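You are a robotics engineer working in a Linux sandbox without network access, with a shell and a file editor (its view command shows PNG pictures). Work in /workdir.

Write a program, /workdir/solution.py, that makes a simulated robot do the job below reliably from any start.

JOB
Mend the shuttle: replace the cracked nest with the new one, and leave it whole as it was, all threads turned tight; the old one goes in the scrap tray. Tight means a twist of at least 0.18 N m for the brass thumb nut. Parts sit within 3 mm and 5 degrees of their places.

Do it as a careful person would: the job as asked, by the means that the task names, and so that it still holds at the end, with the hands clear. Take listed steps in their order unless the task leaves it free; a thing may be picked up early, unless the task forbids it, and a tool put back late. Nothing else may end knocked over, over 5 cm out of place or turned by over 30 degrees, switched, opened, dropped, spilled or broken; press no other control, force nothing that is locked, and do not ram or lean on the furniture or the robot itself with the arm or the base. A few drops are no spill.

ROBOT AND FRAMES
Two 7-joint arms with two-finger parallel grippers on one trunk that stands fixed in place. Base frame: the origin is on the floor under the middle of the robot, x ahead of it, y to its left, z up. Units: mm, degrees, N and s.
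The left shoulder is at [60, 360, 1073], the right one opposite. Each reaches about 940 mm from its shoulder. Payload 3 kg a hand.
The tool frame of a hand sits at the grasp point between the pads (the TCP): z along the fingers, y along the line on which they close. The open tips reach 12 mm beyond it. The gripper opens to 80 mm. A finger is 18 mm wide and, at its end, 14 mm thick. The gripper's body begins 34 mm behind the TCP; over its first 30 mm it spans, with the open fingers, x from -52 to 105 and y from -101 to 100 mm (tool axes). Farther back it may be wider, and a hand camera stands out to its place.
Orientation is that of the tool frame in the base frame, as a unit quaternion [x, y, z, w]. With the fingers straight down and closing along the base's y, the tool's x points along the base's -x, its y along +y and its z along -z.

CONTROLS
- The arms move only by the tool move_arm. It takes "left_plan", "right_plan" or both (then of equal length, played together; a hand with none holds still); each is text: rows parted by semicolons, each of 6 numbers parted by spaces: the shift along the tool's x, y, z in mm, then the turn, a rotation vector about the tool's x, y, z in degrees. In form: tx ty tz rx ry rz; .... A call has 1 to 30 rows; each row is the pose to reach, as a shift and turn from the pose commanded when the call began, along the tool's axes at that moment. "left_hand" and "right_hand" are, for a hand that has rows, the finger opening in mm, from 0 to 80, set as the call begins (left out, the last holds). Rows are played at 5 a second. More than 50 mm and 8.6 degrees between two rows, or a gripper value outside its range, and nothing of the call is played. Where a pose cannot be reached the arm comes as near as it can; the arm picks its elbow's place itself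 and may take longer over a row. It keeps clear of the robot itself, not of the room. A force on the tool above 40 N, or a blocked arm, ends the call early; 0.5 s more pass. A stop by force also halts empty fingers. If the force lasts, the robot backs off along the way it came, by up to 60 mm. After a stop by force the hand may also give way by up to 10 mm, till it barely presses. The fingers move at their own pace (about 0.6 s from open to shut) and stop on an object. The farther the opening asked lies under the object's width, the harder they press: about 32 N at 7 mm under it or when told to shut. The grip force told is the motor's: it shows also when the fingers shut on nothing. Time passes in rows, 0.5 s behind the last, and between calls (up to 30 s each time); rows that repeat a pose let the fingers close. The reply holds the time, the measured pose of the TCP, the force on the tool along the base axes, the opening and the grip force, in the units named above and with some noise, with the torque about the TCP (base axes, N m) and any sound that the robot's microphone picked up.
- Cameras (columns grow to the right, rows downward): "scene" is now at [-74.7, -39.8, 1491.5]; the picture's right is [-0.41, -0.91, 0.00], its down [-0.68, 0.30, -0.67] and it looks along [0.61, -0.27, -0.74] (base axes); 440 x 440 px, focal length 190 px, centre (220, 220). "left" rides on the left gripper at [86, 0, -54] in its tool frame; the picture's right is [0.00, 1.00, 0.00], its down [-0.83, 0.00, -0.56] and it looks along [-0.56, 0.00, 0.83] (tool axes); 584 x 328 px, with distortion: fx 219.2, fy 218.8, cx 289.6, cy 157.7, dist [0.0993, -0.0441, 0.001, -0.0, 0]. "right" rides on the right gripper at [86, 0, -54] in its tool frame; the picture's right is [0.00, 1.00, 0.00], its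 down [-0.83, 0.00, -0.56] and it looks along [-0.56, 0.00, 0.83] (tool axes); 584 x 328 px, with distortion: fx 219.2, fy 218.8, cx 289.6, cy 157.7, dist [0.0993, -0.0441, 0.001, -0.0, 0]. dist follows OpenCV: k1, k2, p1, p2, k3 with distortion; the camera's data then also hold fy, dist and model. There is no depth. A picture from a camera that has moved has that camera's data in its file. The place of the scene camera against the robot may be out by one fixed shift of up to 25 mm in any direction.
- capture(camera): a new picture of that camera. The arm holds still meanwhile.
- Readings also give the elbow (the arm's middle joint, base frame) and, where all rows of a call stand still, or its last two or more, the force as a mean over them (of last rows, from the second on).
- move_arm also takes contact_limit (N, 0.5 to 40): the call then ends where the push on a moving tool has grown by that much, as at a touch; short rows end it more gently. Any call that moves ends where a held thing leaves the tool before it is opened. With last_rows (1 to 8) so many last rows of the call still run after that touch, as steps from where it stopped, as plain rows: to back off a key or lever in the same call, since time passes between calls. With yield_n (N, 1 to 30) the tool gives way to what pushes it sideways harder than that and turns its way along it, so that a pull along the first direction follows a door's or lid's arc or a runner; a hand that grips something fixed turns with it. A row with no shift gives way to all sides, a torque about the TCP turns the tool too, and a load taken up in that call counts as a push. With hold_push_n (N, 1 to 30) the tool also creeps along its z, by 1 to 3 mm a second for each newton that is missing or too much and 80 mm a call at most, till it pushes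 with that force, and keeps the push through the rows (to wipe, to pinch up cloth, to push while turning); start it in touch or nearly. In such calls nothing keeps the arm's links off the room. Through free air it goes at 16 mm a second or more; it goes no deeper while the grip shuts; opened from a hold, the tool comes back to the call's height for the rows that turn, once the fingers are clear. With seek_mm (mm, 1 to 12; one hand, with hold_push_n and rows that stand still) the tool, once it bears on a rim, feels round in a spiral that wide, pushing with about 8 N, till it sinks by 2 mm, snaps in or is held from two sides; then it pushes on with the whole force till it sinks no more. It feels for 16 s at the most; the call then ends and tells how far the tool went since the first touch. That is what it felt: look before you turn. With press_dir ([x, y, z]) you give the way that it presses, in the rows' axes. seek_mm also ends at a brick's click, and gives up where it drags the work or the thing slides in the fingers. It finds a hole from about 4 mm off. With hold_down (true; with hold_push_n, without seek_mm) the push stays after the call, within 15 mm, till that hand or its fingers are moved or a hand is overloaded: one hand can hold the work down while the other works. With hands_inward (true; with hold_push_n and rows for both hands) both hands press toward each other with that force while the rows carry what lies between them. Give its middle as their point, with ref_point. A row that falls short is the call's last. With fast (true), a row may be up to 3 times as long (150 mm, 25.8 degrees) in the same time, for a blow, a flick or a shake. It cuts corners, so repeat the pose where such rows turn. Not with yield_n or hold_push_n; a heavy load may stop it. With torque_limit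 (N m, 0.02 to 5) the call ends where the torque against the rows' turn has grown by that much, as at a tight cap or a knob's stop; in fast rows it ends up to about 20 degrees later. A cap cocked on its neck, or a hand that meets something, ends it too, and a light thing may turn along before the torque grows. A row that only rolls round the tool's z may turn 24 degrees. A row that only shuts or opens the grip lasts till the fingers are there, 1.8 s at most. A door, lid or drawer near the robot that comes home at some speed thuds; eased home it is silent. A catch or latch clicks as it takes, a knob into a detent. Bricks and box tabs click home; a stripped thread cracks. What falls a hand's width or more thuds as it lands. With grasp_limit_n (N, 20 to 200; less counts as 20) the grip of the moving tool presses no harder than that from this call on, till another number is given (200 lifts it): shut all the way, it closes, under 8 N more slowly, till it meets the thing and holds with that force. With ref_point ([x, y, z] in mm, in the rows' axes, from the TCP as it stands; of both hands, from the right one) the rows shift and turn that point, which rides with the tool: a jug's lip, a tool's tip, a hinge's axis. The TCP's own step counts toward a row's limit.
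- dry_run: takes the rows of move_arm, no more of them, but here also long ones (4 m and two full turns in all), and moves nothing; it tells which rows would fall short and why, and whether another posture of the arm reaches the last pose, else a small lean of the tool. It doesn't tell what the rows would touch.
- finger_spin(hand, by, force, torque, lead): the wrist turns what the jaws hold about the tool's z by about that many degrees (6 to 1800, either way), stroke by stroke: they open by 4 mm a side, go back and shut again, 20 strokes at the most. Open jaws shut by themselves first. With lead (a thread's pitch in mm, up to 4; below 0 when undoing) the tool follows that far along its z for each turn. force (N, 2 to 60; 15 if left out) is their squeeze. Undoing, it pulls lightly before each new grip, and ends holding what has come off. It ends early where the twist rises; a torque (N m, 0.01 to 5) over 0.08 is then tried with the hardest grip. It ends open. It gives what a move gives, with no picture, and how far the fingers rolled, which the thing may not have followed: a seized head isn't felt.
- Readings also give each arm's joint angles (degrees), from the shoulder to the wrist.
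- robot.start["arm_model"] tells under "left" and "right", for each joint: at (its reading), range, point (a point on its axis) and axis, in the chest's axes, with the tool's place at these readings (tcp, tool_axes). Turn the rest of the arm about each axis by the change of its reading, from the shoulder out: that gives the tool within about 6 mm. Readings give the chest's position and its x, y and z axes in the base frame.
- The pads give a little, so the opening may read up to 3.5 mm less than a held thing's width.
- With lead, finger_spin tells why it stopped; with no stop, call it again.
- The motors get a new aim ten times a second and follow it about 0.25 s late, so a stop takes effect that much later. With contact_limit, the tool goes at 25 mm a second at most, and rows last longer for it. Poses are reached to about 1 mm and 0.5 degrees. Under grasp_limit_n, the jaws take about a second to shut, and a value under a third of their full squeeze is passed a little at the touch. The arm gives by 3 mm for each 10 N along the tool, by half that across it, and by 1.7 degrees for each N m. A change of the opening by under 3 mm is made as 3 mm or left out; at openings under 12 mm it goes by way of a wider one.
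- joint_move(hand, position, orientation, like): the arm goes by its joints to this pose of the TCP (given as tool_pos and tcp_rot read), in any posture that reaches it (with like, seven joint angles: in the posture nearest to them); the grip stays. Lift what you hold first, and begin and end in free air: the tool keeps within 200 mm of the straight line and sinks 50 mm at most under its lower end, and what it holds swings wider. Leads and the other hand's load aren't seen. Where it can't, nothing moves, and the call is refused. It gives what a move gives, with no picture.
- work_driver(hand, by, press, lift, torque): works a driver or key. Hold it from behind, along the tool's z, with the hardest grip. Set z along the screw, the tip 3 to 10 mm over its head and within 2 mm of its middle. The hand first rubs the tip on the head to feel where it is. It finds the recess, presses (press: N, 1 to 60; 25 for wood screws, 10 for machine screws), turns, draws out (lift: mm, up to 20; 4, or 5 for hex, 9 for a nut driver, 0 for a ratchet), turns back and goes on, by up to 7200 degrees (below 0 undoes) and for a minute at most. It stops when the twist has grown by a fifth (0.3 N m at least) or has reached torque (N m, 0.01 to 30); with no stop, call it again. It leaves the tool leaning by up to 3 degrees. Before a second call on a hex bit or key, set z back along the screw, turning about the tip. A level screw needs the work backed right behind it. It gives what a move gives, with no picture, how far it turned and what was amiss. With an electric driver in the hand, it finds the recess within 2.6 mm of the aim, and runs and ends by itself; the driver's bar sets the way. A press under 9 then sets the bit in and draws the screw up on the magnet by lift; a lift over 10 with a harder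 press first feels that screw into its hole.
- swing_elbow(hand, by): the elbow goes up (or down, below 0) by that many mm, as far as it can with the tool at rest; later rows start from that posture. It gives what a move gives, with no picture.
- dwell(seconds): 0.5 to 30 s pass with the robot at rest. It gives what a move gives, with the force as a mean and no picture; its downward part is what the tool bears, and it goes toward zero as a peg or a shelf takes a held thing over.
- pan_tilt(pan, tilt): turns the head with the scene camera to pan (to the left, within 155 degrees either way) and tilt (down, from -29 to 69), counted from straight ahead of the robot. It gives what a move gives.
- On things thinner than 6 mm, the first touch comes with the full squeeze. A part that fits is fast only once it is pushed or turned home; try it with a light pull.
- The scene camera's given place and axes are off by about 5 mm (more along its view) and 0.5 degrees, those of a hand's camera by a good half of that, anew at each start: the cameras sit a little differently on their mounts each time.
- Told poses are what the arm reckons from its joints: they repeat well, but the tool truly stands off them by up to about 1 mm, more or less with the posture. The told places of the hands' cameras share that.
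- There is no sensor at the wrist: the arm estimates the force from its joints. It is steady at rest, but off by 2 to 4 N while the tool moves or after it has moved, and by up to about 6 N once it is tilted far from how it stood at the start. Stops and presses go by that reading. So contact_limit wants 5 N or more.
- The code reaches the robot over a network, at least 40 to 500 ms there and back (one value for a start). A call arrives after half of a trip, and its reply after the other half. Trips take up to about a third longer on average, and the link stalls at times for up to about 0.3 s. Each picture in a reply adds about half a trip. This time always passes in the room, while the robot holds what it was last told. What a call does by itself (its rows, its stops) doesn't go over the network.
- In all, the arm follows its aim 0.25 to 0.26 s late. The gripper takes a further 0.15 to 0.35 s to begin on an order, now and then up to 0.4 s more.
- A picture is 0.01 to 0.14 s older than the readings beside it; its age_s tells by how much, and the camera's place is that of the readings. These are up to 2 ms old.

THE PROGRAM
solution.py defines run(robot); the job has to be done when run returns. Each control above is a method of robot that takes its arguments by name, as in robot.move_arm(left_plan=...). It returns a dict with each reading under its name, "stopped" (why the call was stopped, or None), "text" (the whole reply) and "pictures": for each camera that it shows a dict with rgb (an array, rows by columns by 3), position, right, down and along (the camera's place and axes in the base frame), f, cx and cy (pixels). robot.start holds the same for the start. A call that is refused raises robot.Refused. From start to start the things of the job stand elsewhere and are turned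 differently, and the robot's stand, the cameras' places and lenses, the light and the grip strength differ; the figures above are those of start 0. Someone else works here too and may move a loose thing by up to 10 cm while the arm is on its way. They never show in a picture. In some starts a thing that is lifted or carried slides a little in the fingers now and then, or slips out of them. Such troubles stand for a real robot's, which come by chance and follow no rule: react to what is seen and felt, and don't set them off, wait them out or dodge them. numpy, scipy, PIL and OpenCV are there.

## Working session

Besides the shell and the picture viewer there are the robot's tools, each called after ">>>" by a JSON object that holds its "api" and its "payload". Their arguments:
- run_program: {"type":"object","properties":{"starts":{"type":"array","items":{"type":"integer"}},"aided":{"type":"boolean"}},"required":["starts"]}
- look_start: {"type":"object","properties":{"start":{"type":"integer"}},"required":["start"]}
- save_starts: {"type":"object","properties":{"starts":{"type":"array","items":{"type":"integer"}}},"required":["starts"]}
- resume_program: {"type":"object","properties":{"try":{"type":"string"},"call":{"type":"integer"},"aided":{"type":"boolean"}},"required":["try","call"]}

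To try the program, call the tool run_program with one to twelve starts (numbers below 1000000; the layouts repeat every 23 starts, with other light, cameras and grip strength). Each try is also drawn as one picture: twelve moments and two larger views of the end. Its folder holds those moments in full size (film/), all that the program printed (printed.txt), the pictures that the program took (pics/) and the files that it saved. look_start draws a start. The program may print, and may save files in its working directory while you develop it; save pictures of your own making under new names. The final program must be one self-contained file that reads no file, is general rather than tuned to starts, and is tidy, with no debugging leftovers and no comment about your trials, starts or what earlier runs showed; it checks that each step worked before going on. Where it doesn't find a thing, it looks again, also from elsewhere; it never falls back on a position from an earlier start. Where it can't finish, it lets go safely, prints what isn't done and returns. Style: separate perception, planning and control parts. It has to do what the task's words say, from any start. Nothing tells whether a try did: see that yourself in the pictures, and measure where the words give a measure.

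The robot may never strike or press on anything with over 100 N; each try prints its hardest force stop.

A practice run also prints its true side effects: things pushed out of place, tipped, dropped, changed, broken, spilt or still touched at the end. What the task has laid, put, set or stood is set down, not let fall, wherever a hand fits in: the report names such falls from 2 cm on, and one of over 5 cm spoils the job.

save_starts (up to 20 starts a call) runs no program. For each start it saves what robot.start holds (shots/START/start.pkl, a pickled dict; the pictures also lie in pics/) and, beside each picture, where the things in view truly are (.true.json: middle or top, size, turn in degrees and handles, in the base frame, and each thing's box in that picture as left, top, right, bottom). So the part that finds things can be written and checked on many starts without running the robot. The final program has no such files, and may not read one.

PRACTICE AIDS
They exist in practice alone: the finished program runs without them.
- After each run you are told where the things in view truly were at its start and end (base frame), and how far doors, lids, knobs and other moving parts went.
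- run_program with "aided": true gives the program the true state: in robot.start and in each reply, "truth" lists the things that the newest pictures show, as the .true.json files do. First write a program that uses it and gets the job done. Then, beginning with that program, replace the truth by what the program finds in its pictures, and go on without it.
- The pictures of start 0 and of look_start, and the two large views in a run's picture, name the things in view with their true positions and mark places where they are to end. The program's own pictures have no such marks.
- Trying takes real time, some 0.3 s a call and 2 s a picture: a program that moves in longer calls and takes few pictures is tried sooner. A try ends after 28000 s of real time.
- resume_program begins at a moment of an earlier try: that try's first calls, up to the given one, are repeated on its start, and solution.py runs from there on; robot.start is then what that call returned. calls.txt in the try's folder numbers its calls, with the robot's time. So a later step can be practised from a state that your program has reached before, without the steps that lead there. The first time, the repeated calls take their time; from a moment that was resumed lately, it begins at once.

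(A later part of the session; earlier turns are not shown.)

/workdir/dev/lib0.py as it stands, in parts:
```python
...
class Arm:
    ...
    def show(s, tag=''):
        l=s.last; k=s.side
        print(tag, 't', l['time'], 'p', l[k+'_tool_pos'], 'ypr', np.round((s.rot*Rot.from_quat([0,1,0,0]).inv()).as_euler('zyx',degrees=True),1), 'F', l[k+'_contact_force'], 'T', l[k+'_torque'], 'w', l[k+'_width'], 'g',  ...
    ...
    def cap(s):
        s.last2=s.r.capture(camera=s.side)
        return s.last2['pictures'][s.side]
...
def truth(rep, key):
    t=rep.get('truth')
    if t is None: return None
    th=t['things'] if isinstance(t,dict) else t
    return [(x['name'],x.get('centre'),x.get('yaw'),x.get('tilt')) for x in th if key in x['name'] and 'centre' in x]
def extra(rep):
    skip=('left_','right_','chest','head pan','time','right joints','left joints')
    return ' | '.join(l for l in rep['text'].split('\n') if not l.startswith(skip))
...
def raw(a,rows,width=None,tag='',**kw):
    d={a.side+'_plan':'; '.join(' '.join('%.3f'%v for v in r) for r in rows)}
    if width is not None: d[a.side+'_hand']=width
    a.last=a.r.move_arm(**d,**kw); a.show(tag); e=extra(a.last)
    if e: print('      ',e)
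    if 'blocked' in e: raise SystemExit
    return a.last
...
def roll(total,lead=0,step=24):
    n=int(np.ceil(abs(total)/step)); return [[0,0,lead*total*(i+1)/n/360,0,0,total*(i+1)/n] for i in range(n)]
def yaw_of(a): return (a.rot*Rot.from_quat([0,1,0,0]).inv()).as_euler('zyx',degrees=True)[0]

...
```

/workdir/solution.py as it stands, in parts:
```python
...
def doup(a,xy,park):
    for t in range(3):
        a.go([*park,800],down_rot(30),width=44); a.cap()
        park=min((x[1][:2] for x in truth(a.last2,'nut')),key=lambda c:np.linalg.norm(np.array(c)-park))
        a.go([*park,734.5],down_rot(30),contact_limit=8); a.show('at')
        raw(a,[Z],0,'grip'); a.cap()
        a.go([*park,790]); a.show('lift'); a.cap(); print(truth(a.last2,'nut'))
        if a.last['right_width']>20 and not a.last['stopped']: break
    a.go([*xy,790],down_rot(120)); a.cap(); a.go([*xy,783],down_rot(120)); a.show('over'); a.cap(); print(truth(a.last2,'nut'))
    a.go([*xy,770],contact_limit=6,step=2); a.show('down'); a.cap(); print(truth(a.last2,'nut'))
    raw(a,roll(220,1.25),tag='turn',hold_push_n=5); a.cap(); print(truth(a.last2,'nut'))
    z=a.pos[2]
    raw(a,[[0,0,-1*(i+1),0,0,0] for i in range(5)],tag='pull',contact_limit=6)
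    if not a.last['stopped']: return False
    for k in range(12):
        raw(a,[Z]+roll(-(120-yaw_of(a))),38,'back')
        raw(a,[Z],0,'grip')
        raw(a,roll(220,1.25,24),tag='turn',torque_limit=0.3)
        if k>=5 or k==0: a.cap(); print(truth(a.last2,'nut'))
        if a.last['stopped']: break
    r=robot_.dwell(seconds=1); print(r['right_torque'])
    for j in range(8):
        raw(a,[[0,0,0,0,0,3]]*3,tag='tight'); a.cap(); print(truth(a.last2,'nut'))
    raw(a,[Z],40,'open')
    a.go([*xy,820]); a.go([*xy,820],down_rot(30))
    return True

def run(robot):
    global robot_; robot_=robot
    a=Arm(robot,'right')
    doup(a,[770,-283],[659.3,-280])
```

>>> {"api": "resume_program", "payload": {"try": "008_start0", "call": 150, "aided": true}}

```text
start 0: the program ran to its end; ended at 248 s after 23 calls; force stops 0; side effects: nest nut is still touched; picture: runs/009_start0/film.png
truly, at the start (base frame, mm): new nest middle [642.0, -404.0, 732.0], turned 47.0 degrees; brass thumb nut middle [770.0, -207.0, 765.0], turned -90.0 degrees; brass thumb nut middle [770.0, -283.0, 765.0], turned -90.0 degrees; cracked nest middle [770.0, -245.0, 744.0], turned -90.0 degrees; scrap tray top [716.0, 1.0, 724.0], turned -91.0 degrees; white plug middle [605.0, 142.0, 726.0], turned 180.0 degrees; white plug middle [651.0, 142.0, 726.0], turned -180.0 degrees; scrap tray middle [716.0, 1.0, 740.0], turned -91.0 degrees; white test lead middle [628.0, 259.0, 722.0]; power lever middle [772.0, 257.0, 811.0], turned to -22.0 degrees (shut -22.0, open 22.0); green test lead middle [791.0, 106.0, 722.0]
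truly, at the end (base frame, mm): new nest middle [770.0, -245.0, 744.0], turned 90.0 degrees; brass thumb nut middle [660.0, -200.0, 729.0], turned -1.0 degrees; brass thumb nut middle [770.0, -283.0, 768.0], turned -64.0 degrees; cracked nest middle [716.0, 0.0, 736.0], turned -180.0 degrees; scrap tray top [716.0, 1.0, 724.0], turned -91.0 degrees; leaflet middle [1034.0, -202.0, 853.0], turned -72.0 degrees; scrap tray middle [716.0, 1.0, 740.0], turned -91.0 degrees; white test lead middle [628.0, 259.0, 722.0]; white plug middle [605.0, 142.0, 726.0], turned 180.0 degrees; power lever middle [772.0, 257.0, 811.0], turned to -22.0 degrees (shut -22.0, open 22.0); green test lead middle [791.0, 106.0, 722.0]; green plug middle [908.0, 83.0, 726.0], turned -90.0 degrees; white plug middle [651.0, 142.0, 726.0], turned -180.0 degrees; green plug middle [908.0, 129.0, 726.0], turned -90.0 degrees
truly, parts that move: power lever turns from -22 (shut) to 22 (open) degrees: -22 at the start, -22 to -22 on the way, -22 at the end
 ypr [29.9  0.5 -0. ] F [-1.8, 0.6, -0.8] T [-0.1, -0.27, 0.05] w 43.7 g 0.0 j [8.5, 42.5, -0.9, 111.3, 1.4, 26.7, -23.2] stop None
grip t 227.8 p [659.1, -280.0, 734.1] ypr [29.9  0.5 -0. ] F [-2.9, 0.5, -0.8] T [-0.01, -0.39, 0.11] w 26.5 g 32.2 j [8.5, 42.5, -0.9, 111.3, 1.3, 26.6, -23.2] stop None
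      > stopped in row 2 (right hand): the held thing left the tool; the commanded pose is now the measured one [658.4, -280.2, 790.9]
lift t 229.1 p [658.4, -280.2, 790.9] ypr [29.9  0.5 -0. ] F [-1.8, 0.9, -0.7] T [0.01, -0.31, 0.14] w 0.0 g 25.4 j [8.6, 34.9, -0.9, 114.0, 1.1, 31.5, -23.0] stop stopped in row 2 (right hand): the held thing left the tool; the commanded pose is now the measured one
[('brass thumb nut', [660.0, -200.0, 729.0], -1.0, 0), ('brass thumb nut', [686.0, -325.0, 729.0], 66.0, 179)]
at t 234.5 p [686.3, -325.1, 734.0] ypr [30.  -0.1  0. ] F [0.6, 1.0, -1.5] T [-0.08, 0.04, 0.03] w 44.2 g 0.0 j [3.9, 45.1, -0.7, 106.1, 1.2, 28.8, -27.6] stop None
grip t 236.2 p [686.2, -325.2, 733.8] ypr [30.  -0.1  0. ] F [0.5, 0.9, -1.6] T [-0.07, 0.06, 0.04] w 26.5 g 31.6 j [3.9, 45.1, -0.7, 106.1, 1.2, 28.7, -27.6] stop None
lift t 237.3 p [685.6, -325.2, 789.3] ypr [30.   0.   0.1] F [-0.4, 0.9, -1.2] T [0.16, -0.09, 0.05] w 26.5 g 32.6 j [3.9, 37.8, -0.8, 108.9, 1.0, 33.4, -27.4] stop None
[('brass thumb nut', [660.0, -200.0, 729.0], -1.0, 0), ('brass thumb nut', [686.0, -325.0, 785.0], 66.0, 180)]
over t 241.3 p [770.4, -282.7, 783.9] ypr [ 1.199e+02 -1.000e-01  1.000e-01] F [-1.4, -0.1, -3.1] T [0.2, -0.23, 0.15] w 26.5 g 32.3 j [-7.0, 52.8, 16.4, 83.8, -18.2, 45.9, -103.9] stop None
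[('brass thumb nut', [660.0, -200.0, 729.0], -1.0, 0), ('brass thumb nut', [770.0, -283.0, 779.0], 156.0, 180)]
down t 243.3 p [770.3, -282.6, 770.0] ypr [ 1.199e+02 -1.000e-01  1.000e-01] F [-1.2, 0.7, 0.5] T [0.04, -0.12, 0.22] w 26.5 g 31.9 j [-6.7, 54.4, 16.1, 83.1, -18.5, 45.0, -103.8] stop None
[('brass thumb nut', [660.0, -200.0, 729.0], -1.0, 0), ('brass thumb nut', [770.0, -283.0, 765.0], 156.0, 180)]
turn t 246.7 p [770.2, -282.6, 768.9] ypr [-100.1    0.    -0. ] F [-1.4, 0.4, 5.7] T [0.2, -0.12, 0.08] w 26.5 g 32.4 j [24.2, 56.2, -22.7, 82.5, 26.2, 46.6, 92.7] stop None
[('brass thumb nut', [660.0, -200.0, 729.0], -1.0, 0), ('brass thumb nut', [770.0, -282.0, 765.0], -65.0, 180)]
pull t 248.4 p [770.4, -283.3, 771.9] ypr [-100.     0.2    0. ] F [0.1, 0.2, 0.4] T [0.04, -0.05, 0.12] w 26.5 g 31.7 j [24.2, 55.8, -22.7, 82.6, 26.0, 46.9, 92.5] stop None
```

```bash
cd /workdir; d=$(ls -d runs/* | tail -1); sed 's/brass thumb //g; s/ j \[[^]]*\]//' $d/printed.txt | cut -c1-250 | head -90
```

```text
at t 226.1 p [659.2, -279.9, 734.3] ypr [29.9  0.5 -0. ] F [-1.8, 0.6, -0.8] T [-0.1, -0.27, 0.05] w 43.7 g 0.0 stop None
grip t 227.8 p [659.1, -280.0, 734.1] ypr [29.9  0.5 -0. ] F [-2.9, 0.5, -0.8] T [-0.01, -0.39, 0.11] w 26.5 g 32.2 stop None
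      > stopped in row 2 (right hand): the held thing left the tool; the commanded pose is now the measured one [658.4, -280.2, 790.9]
lift t 229.1 p [658.4, -280.2, 790.9] ypr [29.9  0.5 -0. ] F [-1.8, 0.9, -0.7] T [0.01, -0.31, 0.14] w 0.0 g 25.4 stop stopped in row 2 (right hand): the held thing left the tool; the commanded pose is now the measured one
[('nut', [660.0, -200.0, 729.0], -1.0, 0), ('nut', [686.0, -325.0, 729.0], 66.0, 179)]
at t 234.5 p [686.3, -325.1, 734.0] ypr [30.  -0.1  0. ] F [0.6, 1.0, -1.5] T [-0.08, 0.04, 0.03] w 44.2 g 0.0 stop None
grip t 236.2 p [686.2, -325.2, 733.8] ypr [30.  -0.1  0. ] F [0.5, 0.9, -1.6] T [-0.07, 0.06, 0.04] w 26.5 g 31.6 stop None
lift t 237.3 p [685.6, -325.2, 789.3] ypr [30.   0.   0.1] F [-0.4, 0.9, -1.2] T [0.16, -0.09, 0.05] w 26.5 g 32.6 stop None
[('nut', [660.0, -200.0, 729.0], -1.0, 0), ('nut', [686.0, -325.0, 785.0], 66.0, 180)]
over t 241.3 p [770.4, -282.7, 783.9] ypr [ 1.199e+02 -1.000e-01  1.000e-01] F [-1.4, -0.1, -3.1] T [0.2, -0.23, 0.15] w 26.5 g 32.3 stop None
[('nut', [660.0, -200.0, 729.0], -1.0, 0), ('nut', [770.0, -283.0, 779.0], 156.0, 180)]
down t 243.3 p [770.3, -282.6, 770.0] ypr [ 1.199e+02 -1.000e-01  1.000e-01] F [-1.2, 0.7, 0.5] T [0.04, -0.12, 0.22] w 26.5 g 31.9 stop None
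[('nut', [660.0, -200.0, 729.0], -1.0, 0), ('nut', [770.0, -283.0, 765.0], 156.0, 180)]
turn t 246.7 p [770.2, -282.6, 768.9] ypr [-100.1    0.    -0. ] F [-1.4, 0.4, 5.7] T [0.2, -0.12, 0.08] w 26.5 g 32.4 stop None
[('nut', [660.0, -200.0, 729.0], -1.0, 0), ('nut', [770.0, -282.0, 765.0], -65.0, 180)]
pull t 248.4 p [770.4, -283.3, 771.9] ypr [-100.     0.2    0. ] F [0.1, 0.2, 0.4] T [0.04, -0.05, 0.12] w 26.5 g 31.7 stop None
```

```bash
cd /workdir; cat runs/009_start0/calls.txt | tail -24 | tr '\n' ';'; sed -i 's/doup(a,\[770,-283\],\[659.3,-280\])/doup(a,[770,-283],[660,-200])/' solution.py
```

```text
150 221.4 s move_arm;151 222.8 s move_arm;152 222.8 s capture;153 226.1 s move_arm;154 227.8 s move_arm;155 227.8 s capture;156 229.1 s move_arm;157 229.2 s capture;158 230.5 s move_arm;159 230.6 s capture;160 234.5 s move_arm;161 236.2 s move_arm;162 236.3 s capture;163 237.3 s move_arm;164 237.4 s capture;165 240.4 s move_arm;166 240.4 s capture;167 241.3 s move_arm;168 241.3 s capture;169 243.3 s move_arm;170 243.4 s capture;171 246.7 s move_arm;172 246.8 s capture;173 248.4 s move_arm;
```

>>> {"api": "resume_program", "payload": {"try": "009_start0", "call": 157, "aided": true}}

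```text
start 0: the program ran to its end; ended at 260 s after 30 calls; force stops 0; side effects: none; picture: runs/010_start0/film.png
truly, at the start (base frame, mm): new nest middle [642.0, -404.0, 732.0], turned 47.0 degrees; brass thumb nut middle [770.0, -207.0, 765.0], turned -90.0 degrees; brass thumb nut middle [770.0, -283.0, 765.0], turned -90.0 degrees; cracked nest middle [770.0, -245.0, 744.0], turned -90.0 degrees; scrap tray top [716.0, 1.0, 724.0], turned -91.0 degrees; white plug middle [605.0, 142.0, 726.0], turned 180.0 degrees; white plug middle [651.0, 142.0, 726.0], turned -180.0 degrees; scrap tray middle [716.0, 1.0, 740.0], turned -91.0 degrees; white test lead middle [628.0, 259.0, 722.0]; power lever middle [772.0, 257.0, 811.0], turned to -22.0 degrees (shut -22.0, open 22.0); green test lead middle [791.0, 106.0, 722.0]
truly, at the end (base frame, mm): new nest middle [770.0, -245.0, 744.0], turned 90.0 degrees; brass thumb nut middle [660.0, -200.0, 729.0], turned -1.0 degrees; brass thumb nut middle [655.0, -231.0, 729.0], turned 9.0 degrees; cracked nest middle [716.0, 0.0, 736.0], turned -180.0 degrees; scrap tray top [716.0, 1.0, 724.0], turned -91.0 degrees; leaflet middle [1034.0, -202.0, 853.0], turned -72.0 degrees; scrap tray middle [716.0, 1.0, 740.0], turned -91.0 degrees; white test lead middle [628.0, 259.0, 722.0]; white plug middle [605.0, 142.0, 726.0], turned 180.0 degrees; power lever middle [772.0, 257.0, 811.0], turned to -22.0 degrees (shut -22.0, open 22.0); green test lead middle [791.0, 106.0, 722.0]; green plug middle [908.0, 83.0, 726.0], turned -90.0 degrees; white plug middle [651.0, 142.0, 726.0], turned -180.0 degrees; green plug middle [908.0, 129.0, 726.0], turned -90.0 degrees
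truly, parts that move: power lever turns from -22 (shut) to 22 (open) degrees: -22 at the start, -22 to -22 on the way, -22 at the end
 32.7, -15.8] stop None
[('brass thumb nut', [660.0, -201.0, 729.0], -1.0, 0), ('brass thumb nut', [657.0, -234.0, 729.0], 5.0, 0)]
      > stopped in row 2 (right hand): the force on the tool changed by as much as was asked; the commanded pose now lies on the row's line, as far along as the tool got [660.5, -201.1, 750.3]
at t 246.8 p [660.5, -201.1, 750.3] ypr [30.   0.1 -0.1] F [-0.3, 0.7, 0.5] T [0.05, -0.15, 0.04] w 44.2 g 0.1 j [15.7, 42.2, -0.9, 108.4, 1.0, 29.4, -15.7] stop stopped in row 2 (right hand): the force on the tool changed by as much as was asked; the commanded pose now lies on the row's line, as far along as the tool got
grip t 248.0 p [660.5, -200.9, 750.4] ypr [30.  -0.2  0.3] F [0.8, 0.4, 1.9] T [0.18, -0.14, 0.24] w 0.0 g 24.8 j [15.3, 42.1, -0.5, 108.7, 1.3, 28.9, -16.1] stop None
lift t 249.0 p [659.4, -200.4, 789.4] ypr [30.  -0.2  0.4] F [-1.9, 1.4, -0.9] T [-0.02, -0.34, 0.07] w 0.0 g 25.0 j [15.4, 36.9, -0.5, 110.7, 1.1, 32.1, -16.0] stop None
[('brass thumb nut', [660.0, -200.0, 729.0], -1.0, 0), ('brass thumb nut', [655.0, -231.0, 729.0], 9.0, 0)]
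over t 253.0 p [770.5, -282.7, 783.2] ypr [ 1.2e+02 -2.0e-01  1.0e-01] F [-0.8, 0.2, 1.1] T [0.25, -0.1, 0.08] w 0.0 g 24.5 j [-6.5, 52.8, 15.8, 83.9, -17.5, 45.6, -104.4] stop None
[('brass thumb nut', [660.0, -200.0, 729.0], -1.0, 0), ('brass thumb nut', [655.0, -231.0, 729.0], 9.0, 0)]
      > stopped in row 7 (right hand): the force on the tool changed by as much as was asked; the commanded pose now lies on the row's line, as far along as the tool got [770.3, -283.5, 775.5]
down t 255.2 p [770.3, -283.5, 775.5] ypr [ 1.2e+02 -2.0e-01  1.0e-01] F [-0.5, 1.2, -0.4] T [-0.01, -0.11, 0.15] w 0.0 g 25.2 j [-6.4, 53.6, 15.6, 83.6, -17.7, 45.1, -104.3] stop stopped in row 7 (right hand): the force on the tool changed by as much as was asked; the commanded pose now lies on the row's line, as far along as the tool got
[('brass thumb nut', [660.0, -200.0, 729.0], -1.0, 0), ('brass thumb nut', [655.0, -231.0, 729.0], 9.0, 0)]
turn t 258.5 p [769.4, -283.9, 775.5] ypr [-100.9   -0.3    0.2] F [-3.0, -0.3, 8.3] T [0.05, -0.16, 0.08] w 0.0 g 24.7 j [24.6, 55.4, -23.3, 83.2, 26.7, 46.8, 92.8] stop None
[('brass thumb nut', [660.0, -200.0, 729.0], -1.0, 0), ('brass thumb nut', [655.0, -231.0, 729.0], 9.0, 0)]
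pull t 260.2 p [769.7, -283.1, 777.2] ypr [-1.003e+02 -2.000e-01  1.000e-01] F [0.2, 1.0, -0.1] T [0.06, 0.04, -0.02] w 0.0 g 24.5 j [24.7, 55.1, -23.2, 83.3, 26.4, 46.9, 92.5] stop None
```

```bash
cd /workdir; d=$(ls -d runs/* | tail -1); sed 's/brass thumb //g; s/ j \[[^]]*\]//' $d/printed.txt | cut -c1-250 | head -90
```

```text
      > stopped in row 2 (right hand): the force on the tool changed by as much as was asked; the commanded pose now lies on the row's line, as far along as the tool got [661.2, -199.4, 750.2]
at t 233.3 p [661.2, -199.4, 750.2] ypr [30.1 -0.1  0. ] F [-1.0, 1.5, 2.7] T [-0.07, -0.21, 0.15] w 43.7 g 0.0 stop stopped in row 2 (right hand): the force on the tool changed by as much as was asked; the commanded pose now lies on the row's line, 
grip t 234.7 p [660.3, -198.9, 750.2] ypr [30.  -0.1  0. ] F [-0.5, 3.4, 1.9] T [-0.13, 0.12, -0.03] w 0.0 g 24.8 stop None
lift t 235.6 p [659.8, -201.1, 788.6] ypr [30.  -0.1 -0.1] F [-3.3, 0.5, -1.5] T [0.09, -0.25, 0.21] w 0.0 g 24.7 stop None
[('nut', [660.0, -200.0, 729.0], -1.0, 0), ('nut', [659.0, -237.0, 729.0], 2.0, 0)]
      > stopped in row 2 (right hand): the force on the tool changed by as much as was asked; the commanded pose now lies on the row's line, as far along as the tool got [661.0, -200.1, 750.3]
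at t 240.2 p [661.0, -200.1, 750.3] ypr [30.  0. -0.] F [-0.9, 0.5, -0.4] T [0.08, -0.23, 0.08] w 44.5 g 0.5 stop stopped in row 2 (right hand): the force on the tool changed by as much as was asked; the commanded pose now lies on the row's line, as 
grip t 241.4 p [659.8, -199.9, 750.3] ypr [30.  0. -0.] F [-0.7, 0.0, 0.8] T [0.06, -0.04, 0.08] w 0.0 g 25.1 stop None
lift t 242.3 p [660.1, -199.8, 789.2] ypr [30.  0. -0.] F [-0.5, -0.9, -0.6] T [0.24, -0.15, 0.08] w 0.0 g 24.8 stop None
[('nut', [660.0, -201.0, 729.0], -1.0, 0), ('nut', [657.0, -234.0, 729.0], 5.0, 0)]
      > stopped in row 2 (right hand): the force on the tool changed by as much as was asked; the commanded pose now lies on the row's line, as far along as the tool got [660.5, -201.1, 750.3]
at t 246.8 p [660.5, -201.1, 750.3] ypr [30.   0.1 -0.1] F [-0.3, 0.7, 0.5] T [0.05, -0.15, 0.04] w 44.2 g 0.1 stop stopped in row 2 (right hand): the force on the tool changed by as much as was asked; the commanded pose now lies on the row's line, a
grip t 248.0 p [660.5, -200.9, 750.4] ypr [30.  -0.2  0.3] F [0.8, 0.4, 1.9] T [0.18, -0.14, 0.24] w 0.0 g 24.8 stop None
lift t 249.0 p [659.4, -200.4, 789.4] ypr [30.  -0.2  0.4] F [-1.9, 1.4, -0.9] T [-0.02, -0.34, 0.07] w 0.0 g 25.0 stop None
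[('nut', [660.0, -200.0, 729.0], -1.0, 0), ('nut', [655.0, -231.0, 729.0], 9.0, 0)]
over t 253.0 p [770.5, -282.7, 783.2] ypr [ 1.2e+02 -2.0e-01  1.0e-01] F [-0.8, 0.2, 1.1] T [0.25, -0.1, 0.08] w 0.0 g 24.5 stop None
[('nut', [660.0, -200.0, 729.0], -1.0, 0), ('nut', [655.0, -231.0, 729.0], 9.0, 0)]
      > stopped in row 7 (right hand): the force on the tool changed by as much as was asked; the commanded pose now lies on the row's line, as far along as the tool got [770.3, -283.5, 775.5]
down t 255.2 p [770.3, -283.5, 775.5] ypr [ 1.2e+02 -2.0e-01  1.0e-01] F [-0.5, 1.2, -0.4] T [-0.01, -0.11, 0.15] w 0.0 g 25.2 stop stopped in row 7 (right hand): the force on the tool changed by as much as was asked; the commanded pose now lies on t
[('nut', [660.0, -200.0, 729.0], -1.0, 0), ('nut', [655.0, -231.0, 729.0], 9.0, 0)]
turn t 258.5 p [769.4, -283.9, 775.5] ypr [-100.9   -0.3    0.2] F [-3.0, -0.3, 8.3] T [0.05, -0.16, 0.08] w 0.0 g 24.7 stop None
[('nut', [660.0, -200.0, 729.0], -1.0, 0), ('nut', [655.0, -231.0, 729.0], 9.0, 0)]
pull t 260.2 p [769.7, -283.1, 777.2] ypr [-1.003e+02 -2.000e-01  1.000e-01] F [0.2, 1.0, -0.1] T [0.06, 0.04, -0.02] w 0.0 g 24.5 stop None
```

```bash
cd /workdir; sed -i 's/a.go(\[\*park,800\],down_rot(30),width=44)/a.go([*park,800],down_rot(95),width=44)/; s/a.go(\[\*park,734.5\],down_rot(30)/a.go([*park,734.5],down_rot(95)/' solution.py; grep -n "park" solution.py | tail
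```

```text
93:def doup(a,xy,park):
95:        a.go([*park,800],down_rot(95),width=44); a.cap()
96:        park=min((x[1][:2] for x in truth(a.last2,'nut')),key=lambda c:np.linalg.norm(np.array(c)-park))
97:        a.go([*park,734.5],down_rot(95),contact_limit=8); a.show('at')
99:        a.go([*park,790]); a.show('lift'); a.cap(); print(truth(a.last2,'nut'))
```

>>> {"api": "resume_program", "payload": {"try": "009_start0", "call": 157, "aided": true}}

```text
start 0: the program ran to its end; ended at 319 s after 64 calls; force stops 0; side effects: none; picture: runs/011_start0/film.png
truly, at the start (base frame, mm): new nest middle [642.0, -404.0, 732.0], turned 47.0 degrees; brass thumb nut middle [770.0, -207.0, 765.0], turned -90.0 degrees; brass thumb nut middle [770.0, -283.0, 765.0], turned -90.0 degrees; cracked nest middle [770.0, -245.0, 744.0], turned -90.0 degrees; scrap tray top [716.0, 1.0, 724.0], turned -91.0 degrees; white plug middle [605.0, 142.0, 726.0], turned 180.0 degrees; white plug middle [651.0, 142.0, 726.0], turned -180.0 degrees; scrap tray middle [716.0, 1.0, 740.0], turned -91.0 degrees; white test lead middle [628.0, 259.0, 722.0]; power lever middle [772.0, 257.0, 811.0], turned to -22.0 degrees (shut -22.0, open 22.0); green test lead middle [791.0, 106.0, 722.0]
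truly, at the end (base frame, mm): new nest middle [770.0, -245.0, 744.0], turned 90.0 degrees; brass thumb nut middle [770.0, -283.0, 765.0], turned -78.0 degrees; brass thumb nut middle [660.0, -266.0, 729.0], turned 10.0 degrees; cracked nest middle [716.0, 0.0, 736.0], turned -180.0 degrees; scrap tray top [716.0, 1.0, 724.0], turned -91.0 degrees; leaflet middle [1034.0, -202.0, 853.0], turned -72.0 degrees; scrap tray middle [716.0, 1.0, 740.0], turned -91.0 degrees; white test lead middle [628.0, 259.0, 722.0]; white plug middle [605.0, 142.0, 726.0], turned 180.0 degrees; power lever middle [772.0, 257.0, 811.0], turned to -22.0 degrees (shut -22.0, open 22.0); white plug middle [651.0, 142.0, 726.0], turned -180.0 degrees; green plug middle [908.0, 83.0, 726.0], turned -90.0 degrees; green test lead middle [791.0, 106.0, 722.0]; green plug middle [908.0, 129.0, 726.0], turned -90.0 degrees
truly, parts that move: power lever turns from -22 (shut) to 22 (open) degrees: -22 at the start, -22 to -22 on the way, -22 at the end
nut', [660.0, -266.0, 729.0], 10.0, 0)]
[-0.12, -0.09, 0.11]
tight t 305.2 p [769.8, -282.6, 771.1] ypr [-29.5  -0.4  -0.1] F [4.3, 2.7, -0.4] T [0.15, 0.08, 0.14] w 26.8 g 32.0 j [14.5, 53.0, -10.0, 84.1, 11.3, 43.4, 29.7] stop None
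[('brass thumb nut', [770.0, -283.0, 765.0], -64.0, 0), ('brass thumb nut', [660.0, -266.0, 729.0], 10.0, 0)]
tight t 306.5 p [769.5, -282.6, 771.3] ypr [-32.7  -0.5  -0.2] F [1.8, 3.1, 0.6] T [0.06, 0.13, 0.15] w 26.8 g 31.5 j [15.0, 53.0, -10.6, 84.2, 11.9, 43.3, 32.6] stop None
[('brass thumb nut', [770.0, -283.0, 765.0], -66.0, 0), ('brass thumb nut', [660.0, -266.0, 729.0], 10.0, 0)]
tight t 307.8 p [769.4, -282.4, 771.3] ypr [-35.7  -0.4  -0.1] F [4.1, 2.7, 0.2] T [-0.01, 0.11, 0.18] w 26.8 g 32.2 j [15.4, 53.1, -11.1, 84.1, 12.5, 43.5, 35.3] stop None
[('brass thumb nut', [770.0, -283.0, 765.0], -68.0, 0), ('brass thumb nut', [660.0, -266.0, 729.0], 10.0, 0)]
tight t 309.1 p [769.4, -282.4, 771.3] ypr [-38.1  -0.4  -0.3] F [1.3, 0.7, 0.6] T [0.17, -0.24, 0.27] w 26.8 g 32.0 j [15.7, 53.2, -11.5, 84.1, 12.9, 43.6, 37.5] stop None
[('brass thumb nut', [770.0, -283.0, 765.0], -71.0, 0), ('brass thumb nut', [660.0, -266.0, 729.0], 10.0, 0)]
tight t 310.3 p [769.5, -282.4, 771.3] ypr [-41.   -0.4  -0.3] F [-1.8, 1.5, 1.2] T [-0.04, 0.05, 0.18] w 26.5 g 32.4 j [16.2, 53.3, -12.1, 84.0, 13.5, 43.8, 40.1] stop None
[('brass thumb nut', [770.0, -283.0, 765.0], -73.0, 0), ('brass thumb nut', [660.0, -266.0, 729.0], 10.0, 0)]
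tight t 311.6 p [769.4, -282.2, 771.3] ypr [-43.9  -0.5  -0.3] F [2.9, 1.3, 0.1] T [0.02, 0.15, 0.36] w 26.5 g 32.2 j [16.6, 53.4, -12.6, 84.0, 14.0, 43.8, 42.7] stop None
[('brass thumb nut', [770.0, -283.0, 765.0], -75.0, 0), ('brass thumb nut', [660.0, -266.0, 729.0], 10.0, 0)]
tight t 312.9 p [769.4, -282.2, 771.3] ypr [-46.9  -0.4  -0.4] F [-2.5, 0.1, 1.2] T [0.17, -0.09, 0.23] w 26.5 g 32.3 j [17.1, 53.5, -13.2, 84.0, 14.6, 43.9, 45.4] stop None
[('brass thumb nut', [770.0, -283.0, 765.0], -77.0, 0), ('brass thumb nut', [660.0, -266.0, 729.0], 10.0, 0)]
tight t 314.2 p [769.5, -282.2, 771.3] ypr [-50.1  -0.2  -0.2] F [-2.8, 1.9, 1.5] T [-0.02, -0.11, 0.04] w 26.5 g 32.9 j [17.4, 53.6, -13.6, 83.6, 15.3, 44.3, 48.2] stop None
[('brass thumb nut', [770.0, -283.0, 765.0], -78.0, 0), ('brass thumb nut', [660.0, -266.0, 729.0], 10.0, 0)]
open t 315.3 p [769.5, -282.3, 771.3] ypr [-50.1  -0.3  -0.2] F [0.5, 2.0, -0.2] T [-0.05, 0.05, -0.01] w 40.6 g 0.0 j [17.4, 53.6, -13.6, 83.7, 15.3, 44.3, 48.3] stop None
```

```bash
cd /workdir; d=$(ls -d runs/* | tail -1); sed 's/brass thumb //g; s/ j \[[^]]*\]//; s/; the commanded pose.*//' $d/printed.txt | cut -c1-220 | head -90
```

```text
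at t 234.6 p [660.4, -199.5, 734.7] ypr [94.9 -0.  -0.2] F [-1.1, 0.3, -1.2] T [0.07, -0.3, 0.14] w 43.7 g 0.0 stop None
grip t 236.3 p [660.3, -199.2, 734.8] ypr [94.9 -0.2  0.3] F [-1.3, 1.0, -1.1] T [0.03, -0.28, 0.04] w 26.8 g 32.0 stop None
lift t 237.4 p [660.0, -200.2, 789.6] ypr [94.9 -0.1  0.2] F [-0.4, 1.1, -1.1] T [0.1, -0.08, 0.01] w 26.8 g 31.8 stop None
[('nut', [660.0, -201.0, 784.0], -1.0, 0), ('nut', [660.0, -266.0, 729.0], 10.0, 0)]
over t 239.7 p [770.0, -283.6, 783.7] ypr [ 1.2e+02 -4.0e-01 -1.0e-01] F [-0.1, 0.2, -0.6] T [0.13, -0.07, 0.11] w 26.8 g 32.4 stop None
[('nut', [770.0, -285.0, 778.0], 24.0, 0), ('nut', [660.0, -266.0, 729.0], 10.0, 0)]
      > stopped in row 5 (right hand): the force on the tool changed by as much as was asked
down t 241.4 p [770.3, -283.7, 777.9] ypr [ 1.2e+02 -4.0e-01 -1.0e-01] F [0.4, -0.3, -0.7] T [0.05, -0.02, 0.1] w 26.8 g 32.1 stop stopped in row 5 (right hand): the force on the tool changed by as much as was asked
[('nut', [770.0, -283.0, 771.0], 17.0, 0), ('nut', [660.0, -266.0, 729.0], 10.0, 0)]
turn t 244.8 p [770.4, -282.3, 777.0] ypr [-100.    -0.1   -0.2] F [0.7, 0.7, 4.5] T [-0.06, 0.01, -0.01] w 26.8 g 32.5 stop None
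[('nut', [770.0, -283.0, 771.0], 157.0, 0), ('nut', [660.0, -266.0, 729.0], 10.0, 0)]
pull t 246.7 p [770.4, -282.3, 777.0] ypr [-99.8   0.   -0.2] F [2.7, 1.9, 0.7] T [-0.01, -0.06, 0.0] w 26.8 g 32.0 stop stopped in row 5 (right hand): the force on the tool changed by as much as was asked
       stopped in row 5 (right hand): the force on the tool changed by as much as was asked
back t 249.9 p [769.8, -283.6, 777.4] ypr [ 1.202e+02 -1.000e-01 -5.000e-01] F [-1.6, 0.4, 0.1] T [0.16, -0.19, 0.05] w 37.7 g 0.1 stop None
grip t 251.0 p [770.3, -283.1, 777.5] ypr [119.9  -0.3  -0.4] F [1.3, 1.3, -0.2] T [0.11, -0.18, 0.07] w 26.8 g 31.9 stop None
turn t 253.6 p [770.0, -282.6, 776.6] ypr [-1.004e+02 -1.000e-01 -1.000e-01] F [0.4, 3.3, 0.1] T [-0.02, -0.14, 0.07] w 26.8 g 32.2 stop None
[('nut', [770.0, -283.0, 770.0], -63.0, 0), ('nut', [660.0, -266.0, 729.0], 10.0, 0)]
back t 256.9 p [769.5, -283.4, 776.4] ypr [ 1.208e+02 -1.000e-01 -5.000e-01] F [0.2, -0.1, 0.6] T [0.16, 0.05, 0.05] w 37.7 g 0.1 stop None
grip t 258.1 p [770.2, -283.3, 776.2] ypr [120.   -0.3  -0.3] F [2.4, 1.3, 1.4] T [0.03, -0.09, 0.03] w 27.0 g 32.1 stop None
turn t 260.8 p [770.1, -282.4, 775.3] ypr [-1.001e+02 -1.000e-01 -2.000e-01] F [-0.6, 3.0, 0.2] T [0.06, -0.06, 0.01] w 27.0 g 31.3 stop None
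back t 263.9 p [769.4, -283.3, 775.3] ypr [120.8  -0.3  -0.7] F [-0.6, -0.6, 1.6] T [0.27, -0.06, -0.01] w 38.0 g 0.0 stop None
grip t 265.1 p [770.4, -283.1, 775.8] ypr [120.2  -0.5  -0.5] F [2.0, 2.1, 1.1] T [0.01, -0.07, 0.09] w 27.0 g 32.3 stop None
turn t 267.7 p [770.2, -282.6, 774.9] ypr [-100.    -0.2   -0.1] F [0.9, 3.2, -1.5] T [0.09, 0.15, 0.09] w 27.0 g 32.1 stop None
back t 270.8 p [769.6, -284.3, 774.8] ypr [ 1.205e+02 -1.000e-01 -1.000e-01] F [-0.2, -0.4, 0.7] T [0.14, -0.04, 0.01] w 38.0 g 0.0 stop None
grip t 271.9 p [770.2, -283.2, 774.9] ypr [120.5  -0.2  -0.4] F [0.0, 1.9, 0.5] T [0.09, -0.15, 0.04] w 26.8 g 31.8 stop None
turn t 274.5 p [770.2, -282.4, 774.2] ypr [-99.9   0.   -0.2] F [-0.3, 3.7, -0.2] T [0.0, -0.22, 0.16] w 26.8 g 32.3 stop None
back t 277.7 p [769.2, -283.5, 773.5] ypr [ 1.207e+02 -1.000e-01 -2.000e-01] F [-1.9, -0.4, 0.5] T [0.13, -0.21, 0.05] w 38.0 g 0.1 stop None
grip t 278.8 p [770.1, -282.8, 774.0] ypr [120.3  -0.2  -0.3] F [2.6, 2.5, 0.7] T [0.01, -0.14, 0.15] w 26.8 g 32.0 stop None
turn t 281.4 p [769.9, -283.0, 773.3] ypr [-1.001e+02 -1.000e-01 -2.000e-01] F [-0.9, 4.4, -0.8] T [0.04, -0.22, 0.14] w 26.8 g 32.4 stop None
back t 285.0 p [769.3, -283.1, 773.5] ypr [ 1.21e+02 -2.00e-01 -1.00e-01] F [0.0, 0.9, 1.0] T [-0.04, -0.02, -0.03] w 37.7 g 0.1 stop None
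grip t 286.2 p [770.1, -282.8, 773.4] ypr [120.3  -0.3  -0. ] F [3.4, 1.9, -0.1] T [0.01, -0.05, 0.1] w 26.5 g 32.0 stop None
turn t 288.8 p [769.9, -282.9, 772.7] ypr [-100.2   -0.2   -0. ] F [0.2, 5.4, -2.5] T [-0.06, -0.13, 0.11] w 26.5 g 32.0 stop None
[('nut', [770.0, -283.0, 766.0], -85.0, 0), ('nut', [660.0, -266.0, 729.0], 10.0, 0)]
back t 292.0 p [770.1, -283.3, 772.9] ypr [120.9  -0.2  -0.3] F [-0.9, 1.6, 0.6] T [-0.16, -0.12, 0.02] w 37.7 g 0.2 stop None
grip t 293.2 p [770.1, -283.0, 772.7] ypr [ 1.207e+02 -5.000e-01 -1.000e-01] F [1.4, 2.8, 0.1] T [-0.01, -0.03, 0.09] w 26.8 g 31.4 stop None
turn t 295.8 p [770.3, -282.6, 771.5] ypr [-100.     0.    -0.2] F [0.2, 4.0, 0.3] T [-0.08, -0.09, -0.03] w 26.8 g 31.9 stop None
[('nut', [770.0, -283.0, 765.0], 54.0, 0), ('nut', [660.0, -266.0, 729.0], 10.0, 0)]
back t 299.1 p [770.0, -282.6, 771.4] ypr [121.1  -0.3  -0.6] F [-0.7, -0.4, 0.2] T [0.13, -0.13, 0.1] w 37.7 g 0.1 stop None
grip t 300.2 p [770.3, -282.9, 771.3] ypr [120.8  -0.4  -0.5] F [1.2, 0.3, -0.2] T [0.22, -0.1, 0.13] w 26.8 g 31.8 stop None
turn t 302.4 p [770.0, -282.7, 771.1] ypr [-26.6  -0.3  -0.2] F [3.9, 1.3, 0.7] T [-0.13, -0.02, 0.12] w 26.8 g 32.1 stop stopped in row 9 (right hand): the torque grew by the amount asked
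       stopped in row 9 (right hand): the torque grew by the amount asked
[('nut', [770.0, -283.0, 765.0], -62.0, 0), ('nut', [660.0, -266.0, 729.0], 10.0, 0)]
[-0.12, -0.09, 0.11]
tight t 305.2 p [769.8, -282.6, 771.1] ypr [-29.5  -0.4  -0.1] F [4.3, 2.7, -0.4] T [0.15, 0.08, 0.14] w 26.8 g 32.0 stop None
[('nut', [770.0, -283.0, 765.0], -64.0, 0), ('nut', [660.0, -266.0, 729.0], 10.0, 0)]
tight t 306.5 p [769.5, -282.6, 771.3] ypr [-32.7  -0.5  -0.2] F [1.8, 3.1, 0.6] T [0.06, 0.13, 0.15] w 26.8 g 31.5 stop None
[('nut', [770.0, -283.0, 765.0], -66.0, 0), ('nut', [660.0, -266.0, 729.0], 10.0, 0)]
tight t 307.8 p [769.4, -282.4, 771.3] ypr [-35.7  -0.4  -0.1] F [4.1, 2.7, 0.2] T [-0.01, 0.11, 0.18] w 26.8 g 32.2 stop None
[('nut', [770.0, -283.0, 765.0], -68.0, 0), ('nut', [660.0, -266.0, 729.0], 10.0, 0)]
tight t 309.1 p [769.4, -282.4, 771.3] ypr [-38.1  -0.4  -0.3] F [1.3, 0.7, 0.6] T [0.17, -0.24, 0.27] w 26.8 g 32.0 stop None
[('nut', [770.0, -283.0, 765.0], -71.0, 0), ('nut', [660.0, -266.0, 729.0], 10.0, 0)]
tight t 310.3 p [769.5, -282.4, 771.3] ypr [-41.   -0.4  -0.3] F [-1.8, 1.5, 1.2] T [-0.04, 0.05, 0.18] w 26.5 g 32.4 stop None
[('nut', [770.0, -283.0, 765.0], -73.0, 0), ('nut', [660.0, -266.0, 729.0], 10.0, 0)]
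tight t 311.6 p [769.4, -282.2, 771.3] ypr [-43.9  -0.5  -0.3] F [2.9, 1.3, 0.1] T [0.02, 0.15, 0.36] w 26.5 g 32.2 stop None
[('nut', [770.0, -283.0, 765.0], -75.0, 0), ('nut', [660.0, -266.0, 729.0], 10.0, 0)]
tight t 312.9 p [769.4, -282.2, 771.3] ypr [-46.9  -0.4  -0.4] F [-2.5, 0.1, 1.2] T [0.17, -0.09, 0.23] w 26.5 g 32.3 stop None
[('nut', [770.0, -283.0, 765.0], -77.0, 0), ('nut', [660.0, -266.0, 729.0], 10.0, 0)]
tight t 314.2 p [769.5, -282.2, 771.3] ypr [-50.1  -0.2  -0.2] F [-2.8, 1.9, 1.5] T [-0.02, -0.11, 0.04] w 26.5 g 32.9 stop None
[('nut', [770.0, -283.0, 765.0], -78.0, 0), ('nut', [660.0, -266.0, 729.0], 10.0, 0)]
open t 315.3 p [769.5, -282.3, 771.3] ypr [-50.1  -0.3  -0.2] F [0.5, 2.0, -0.2] T [-0.05, 0.05, -0.01] w 40.6 g 0.0 stop None
```

```bash
cd /workdir; grep -n "29[0-9]\.\|30[0-4]\." runs/011_start0/calls.txt | tr '\n' ';'; cat dev/lib0.py > solution.py; cat >> solution.py <<'E'
def nutyaw(a):
    a.cap(); return [x[2] for x in truth(a.last2,'nut') if x[1][2]>750]
def run(robot):
    a=Arm(robot,'right')
    for lim in (0.1,0.1,0.15,0.2,0.2,0.25,0.3,0.3,0.4,0.5,0.6,0.8):
        y=yaw_of(a)
        raw(a,roll(45,1.25,1.5),tag='lim %.2f'%lim,torque_limit=lim); print('   turned',y-yaw_of(a),'nut',nutyaw(a))
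        raw(a,[Z]+(roll(-100) if yaw_of(a)<-20 else []),38,'open'); raw(a,[Z],0,'grip')
    r=robot.finger_spin(hand='right',by=40,force=15,torque=0.35,lead=1.25); a.last=r; a.show('spin'); print(extra(r),nutyaw(a))
    raw(a,[Z],0,'grip')
    for lim in (0.1,0.2,0.3,0.4,0.5,0.6):
        y=yaw_of(a)
        raw(a,roll(-15,1.25,1.5),tag='undo lim %.2f'%lim,torque_limit=lim); print('   turned',y-yaw_of(a),'nut',nutyaw(a))
        if not a.last['stopped']: break
        raw(a,[Z],38,'open'); raw(a,[Z],0,'grip')
    r=robot.finger_spin(hand='right',by=90,force=15,torque=0.35,lead=1.25); a.last=r; a.show('spin'); print(extra(r),nutyaw(a))
E
```

```text
194:194 292.0 s move_arm;195:195 293.2 s move_arm;196:196 295.8 s move_arm;197:197 295.9 s capture;198:198 299.1 s move_arm;199:199 300.2 s move_arm;200:200 302.4 s move_arm;201:201 302.5 s capture;202:202 304.1 s dwell;
```

>>> {"api": "resume_program", "payload": {"try": "011_start0", "call": 201, "aided": true}}

```text
start 0: the program ran to its end; ended at 407 s after 67 calls; force stops 0; side effects: none; picture: runs/012_start0/film.png
truly, at the start (base frame, mm): new nest middle [642.0, -404.0, 732.0], turned 47.0 degrees; brass thumb nut middle [770.0, -207.0, 765.0], turned -90.0 degrees; brass thumb nut middle [770.0, -283.0, 765.0], turned -90.0 degrees; cracked nest middle [770.0, -245.0, 744.0], turned -90.0 degrees; scrap tray top [716.0, 1.0, 724.0], turned -91.0 degrees; white plug middle [605.0, 142.0, 726.0], turned 180.0 degrees; white plug middle [651.0, 142.0, 726.0], turned -180.0 degrees; scrap tray middle [716.0, 1.0, 740.0], turned -91.0 degrees; white test lead middle [628.0, 259.0, 722.0]; power lever middle [772.0, 257.0, 811.0], turned to -22.0 degrees (shut -22.0, open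 22.0); green test lead middle [791.0, 106.0, 722.0]
truly, at the end (base frame, mm): new nest middle [770.0, -245.0, 744.0], turned 90.0 degrees; brass thumb nut middle [770.0, -283.0, 765.0], turned -81.0 degrees; brass thumb nut middle [660.0, -266.0, 729.0], turned 10.0 degrees; cracked nest middle [716.0, 0.0, 736.0], turned -180.0 degrees; scrap tray top [716.0, 1.0, 724.0], turned -91.0 degrees; leaflet middle [1034.0, -202.0, 853.0], turned -72.0 degrees; scrap tray middle [716.0, 1.0, 740.0], turned -91.0 degrees; white test lead middle [628.0, 259.0, 722.0]; white plug middle [605.0, 142.0, 726.0], turned 180.0 degrees; power lever middle [772.0, 257.0, 811.0], turned to -22.0 degrees (shut -22.0, open 22.0); green test lead middle [791.0, 106.0, 722.0]; green plug middle [908.0, 83.0, 726.0], turned -90.0 degrees; white plug middle [651.0, 142.0, 726.0], turned -180.0 degrees; green plug middle [908.0, 129.0, 726.0], turned -90.0 degrees
truly, parts that move: power lever turns from -22 (shut) to 22 (open) degrees: -22 at the start, -22 to -22 on the way, -22 at the end
stopped in row 5 (right hand): the torque grew by the amount asked; the commanded pose is now the measured one
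   turned -5.921421917674248 nut [-81.0]
open t 384.1 p [770.4, -282.9, 771.6] ypr [-27.1   0.1  -0.1] F [-1.4, 0.8, 1.4] T [0.0, -0.17, 0.06] w 37.7 g 0.1 j [12.7, 53.1, -7.9, 83.3, 8.9, 44.4, 28.6] stop None
grip t 385.3 p [770.3, -282.9, 771.6] ypr [-27.    0.1  -0.1] F [0.2, 0.7, 1.4] T [-0.02, 0.0, 0.18] w 26.8 g 31.7 j [12.6, 53.1, -7.9, 83.3, 8.9, 44.4, 28.5] stop None
undo lim 0.20 t 386.6 p [770.4, -282.9, 771.6] ypr [-24.2   0.1  -0.1] F [-0.9, -0.5, 0.2] T [0.02, 0.02, 0.01] w 26.8 g 32.0 j [12.1, 53.0, -7.3, 83.4, 8.4, 44.2, 25.9] stop stopped in row 3 (right hand): the torque grew by the amount asked; the commanded pose is now the measured one
       stopped in row 3 (right hand): the torque grew by the amount asked; the commanded pose is now the measured one
   turned -2.7227339519400857 nut [-81.0]
open t 387.8 p [770.4, -282.9, 771.6] ypr [-24.2   0.1   0. ] F [-0.1, -0.2, -0.4] T [0.05, 0.07, 0.07] w 37.7 g 0.1 j [12.1, 53.0, -7.3, 83.4, 8.4, 44.2, 25.9] stop None
grip t 389.0 p [770.4, -282.9, 771.6] ypr [-24.2   0.1   0. ] F [0.2, 0.1, -0.6] T [-0.05, 0.14, 0.26] w 26.8 g 32.2 j [12.1, 53.0, -7.3, 83.4, 8.4, 44.2, 25.9] stop None
undo lim 0.30 t 390.3 p [770.5, -283.0, 771.6] ypr [-22.    0.1   0. ] F [-0.5, -0.4, 1.2] T [0.07, -0.2, 0.27] w 26.5 g 32.3 j [11.7, 53.0, -6.8, 83.4, 7.9, 44.1, 23.9] stop stopped in row 3 (right hand): the torque grew by the amount asked; the commanded pose is now the measured one
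       stopped in row 3 (right hand): the torque grew by the amount asked; the commanded pose is now the measured one
   turned -2.2241943709487835 nut [-81.0]
open t 391.3 p [770.5, -283.0, 771.6] ypr [-22.3   0.1   0. ] F [-1.6, -0.7, 0.8] T [0.17, -0.29, 0.09] w 37.7 g 0.1 j [11.7, 53.0, -6.9, 83.4, 8.0, 44.1, 24.1] stop None
grip t 392.5 p [770.5, -283.0, 771.7] ypr [-22.3   0.1   0. ] F [-1.3, -0.3, 0.8] T [0.32, -0.33, -0.02] w 26.5 g 31.9 j [11.8, 53.0, -6.9, 83.4, 8.0, 44.1, 24.1] stop None
undo lim 0.40 t 396.7 p [770.9, -282.8, 771.7] ypr [-7.3  0.1  0. ] F [-3.6, -3.4, 0.8] T [0.36, -0.19, 0.01] w 26.5 g 32.3 j [9.5, 53.0, -4.1, 83.2, 4.8, 44.2, 10.9] stop None
   turned -14.92172836564949 nut [-80.0]
spin t 406.4 p [769.9, -283.3, 771.7] ypr [-97.   -0.1  -0.1] F [-0.1, 0.4, 0.4] T [0.11, -0.04, 0.03] w 41.9 g 0.1 j [20.5, 54.5, -17.8, 83.2, 20.3, 45.5, 92.4] stop None
fingers rolled: 90.0 | strokes: 2 [-81.0]
```

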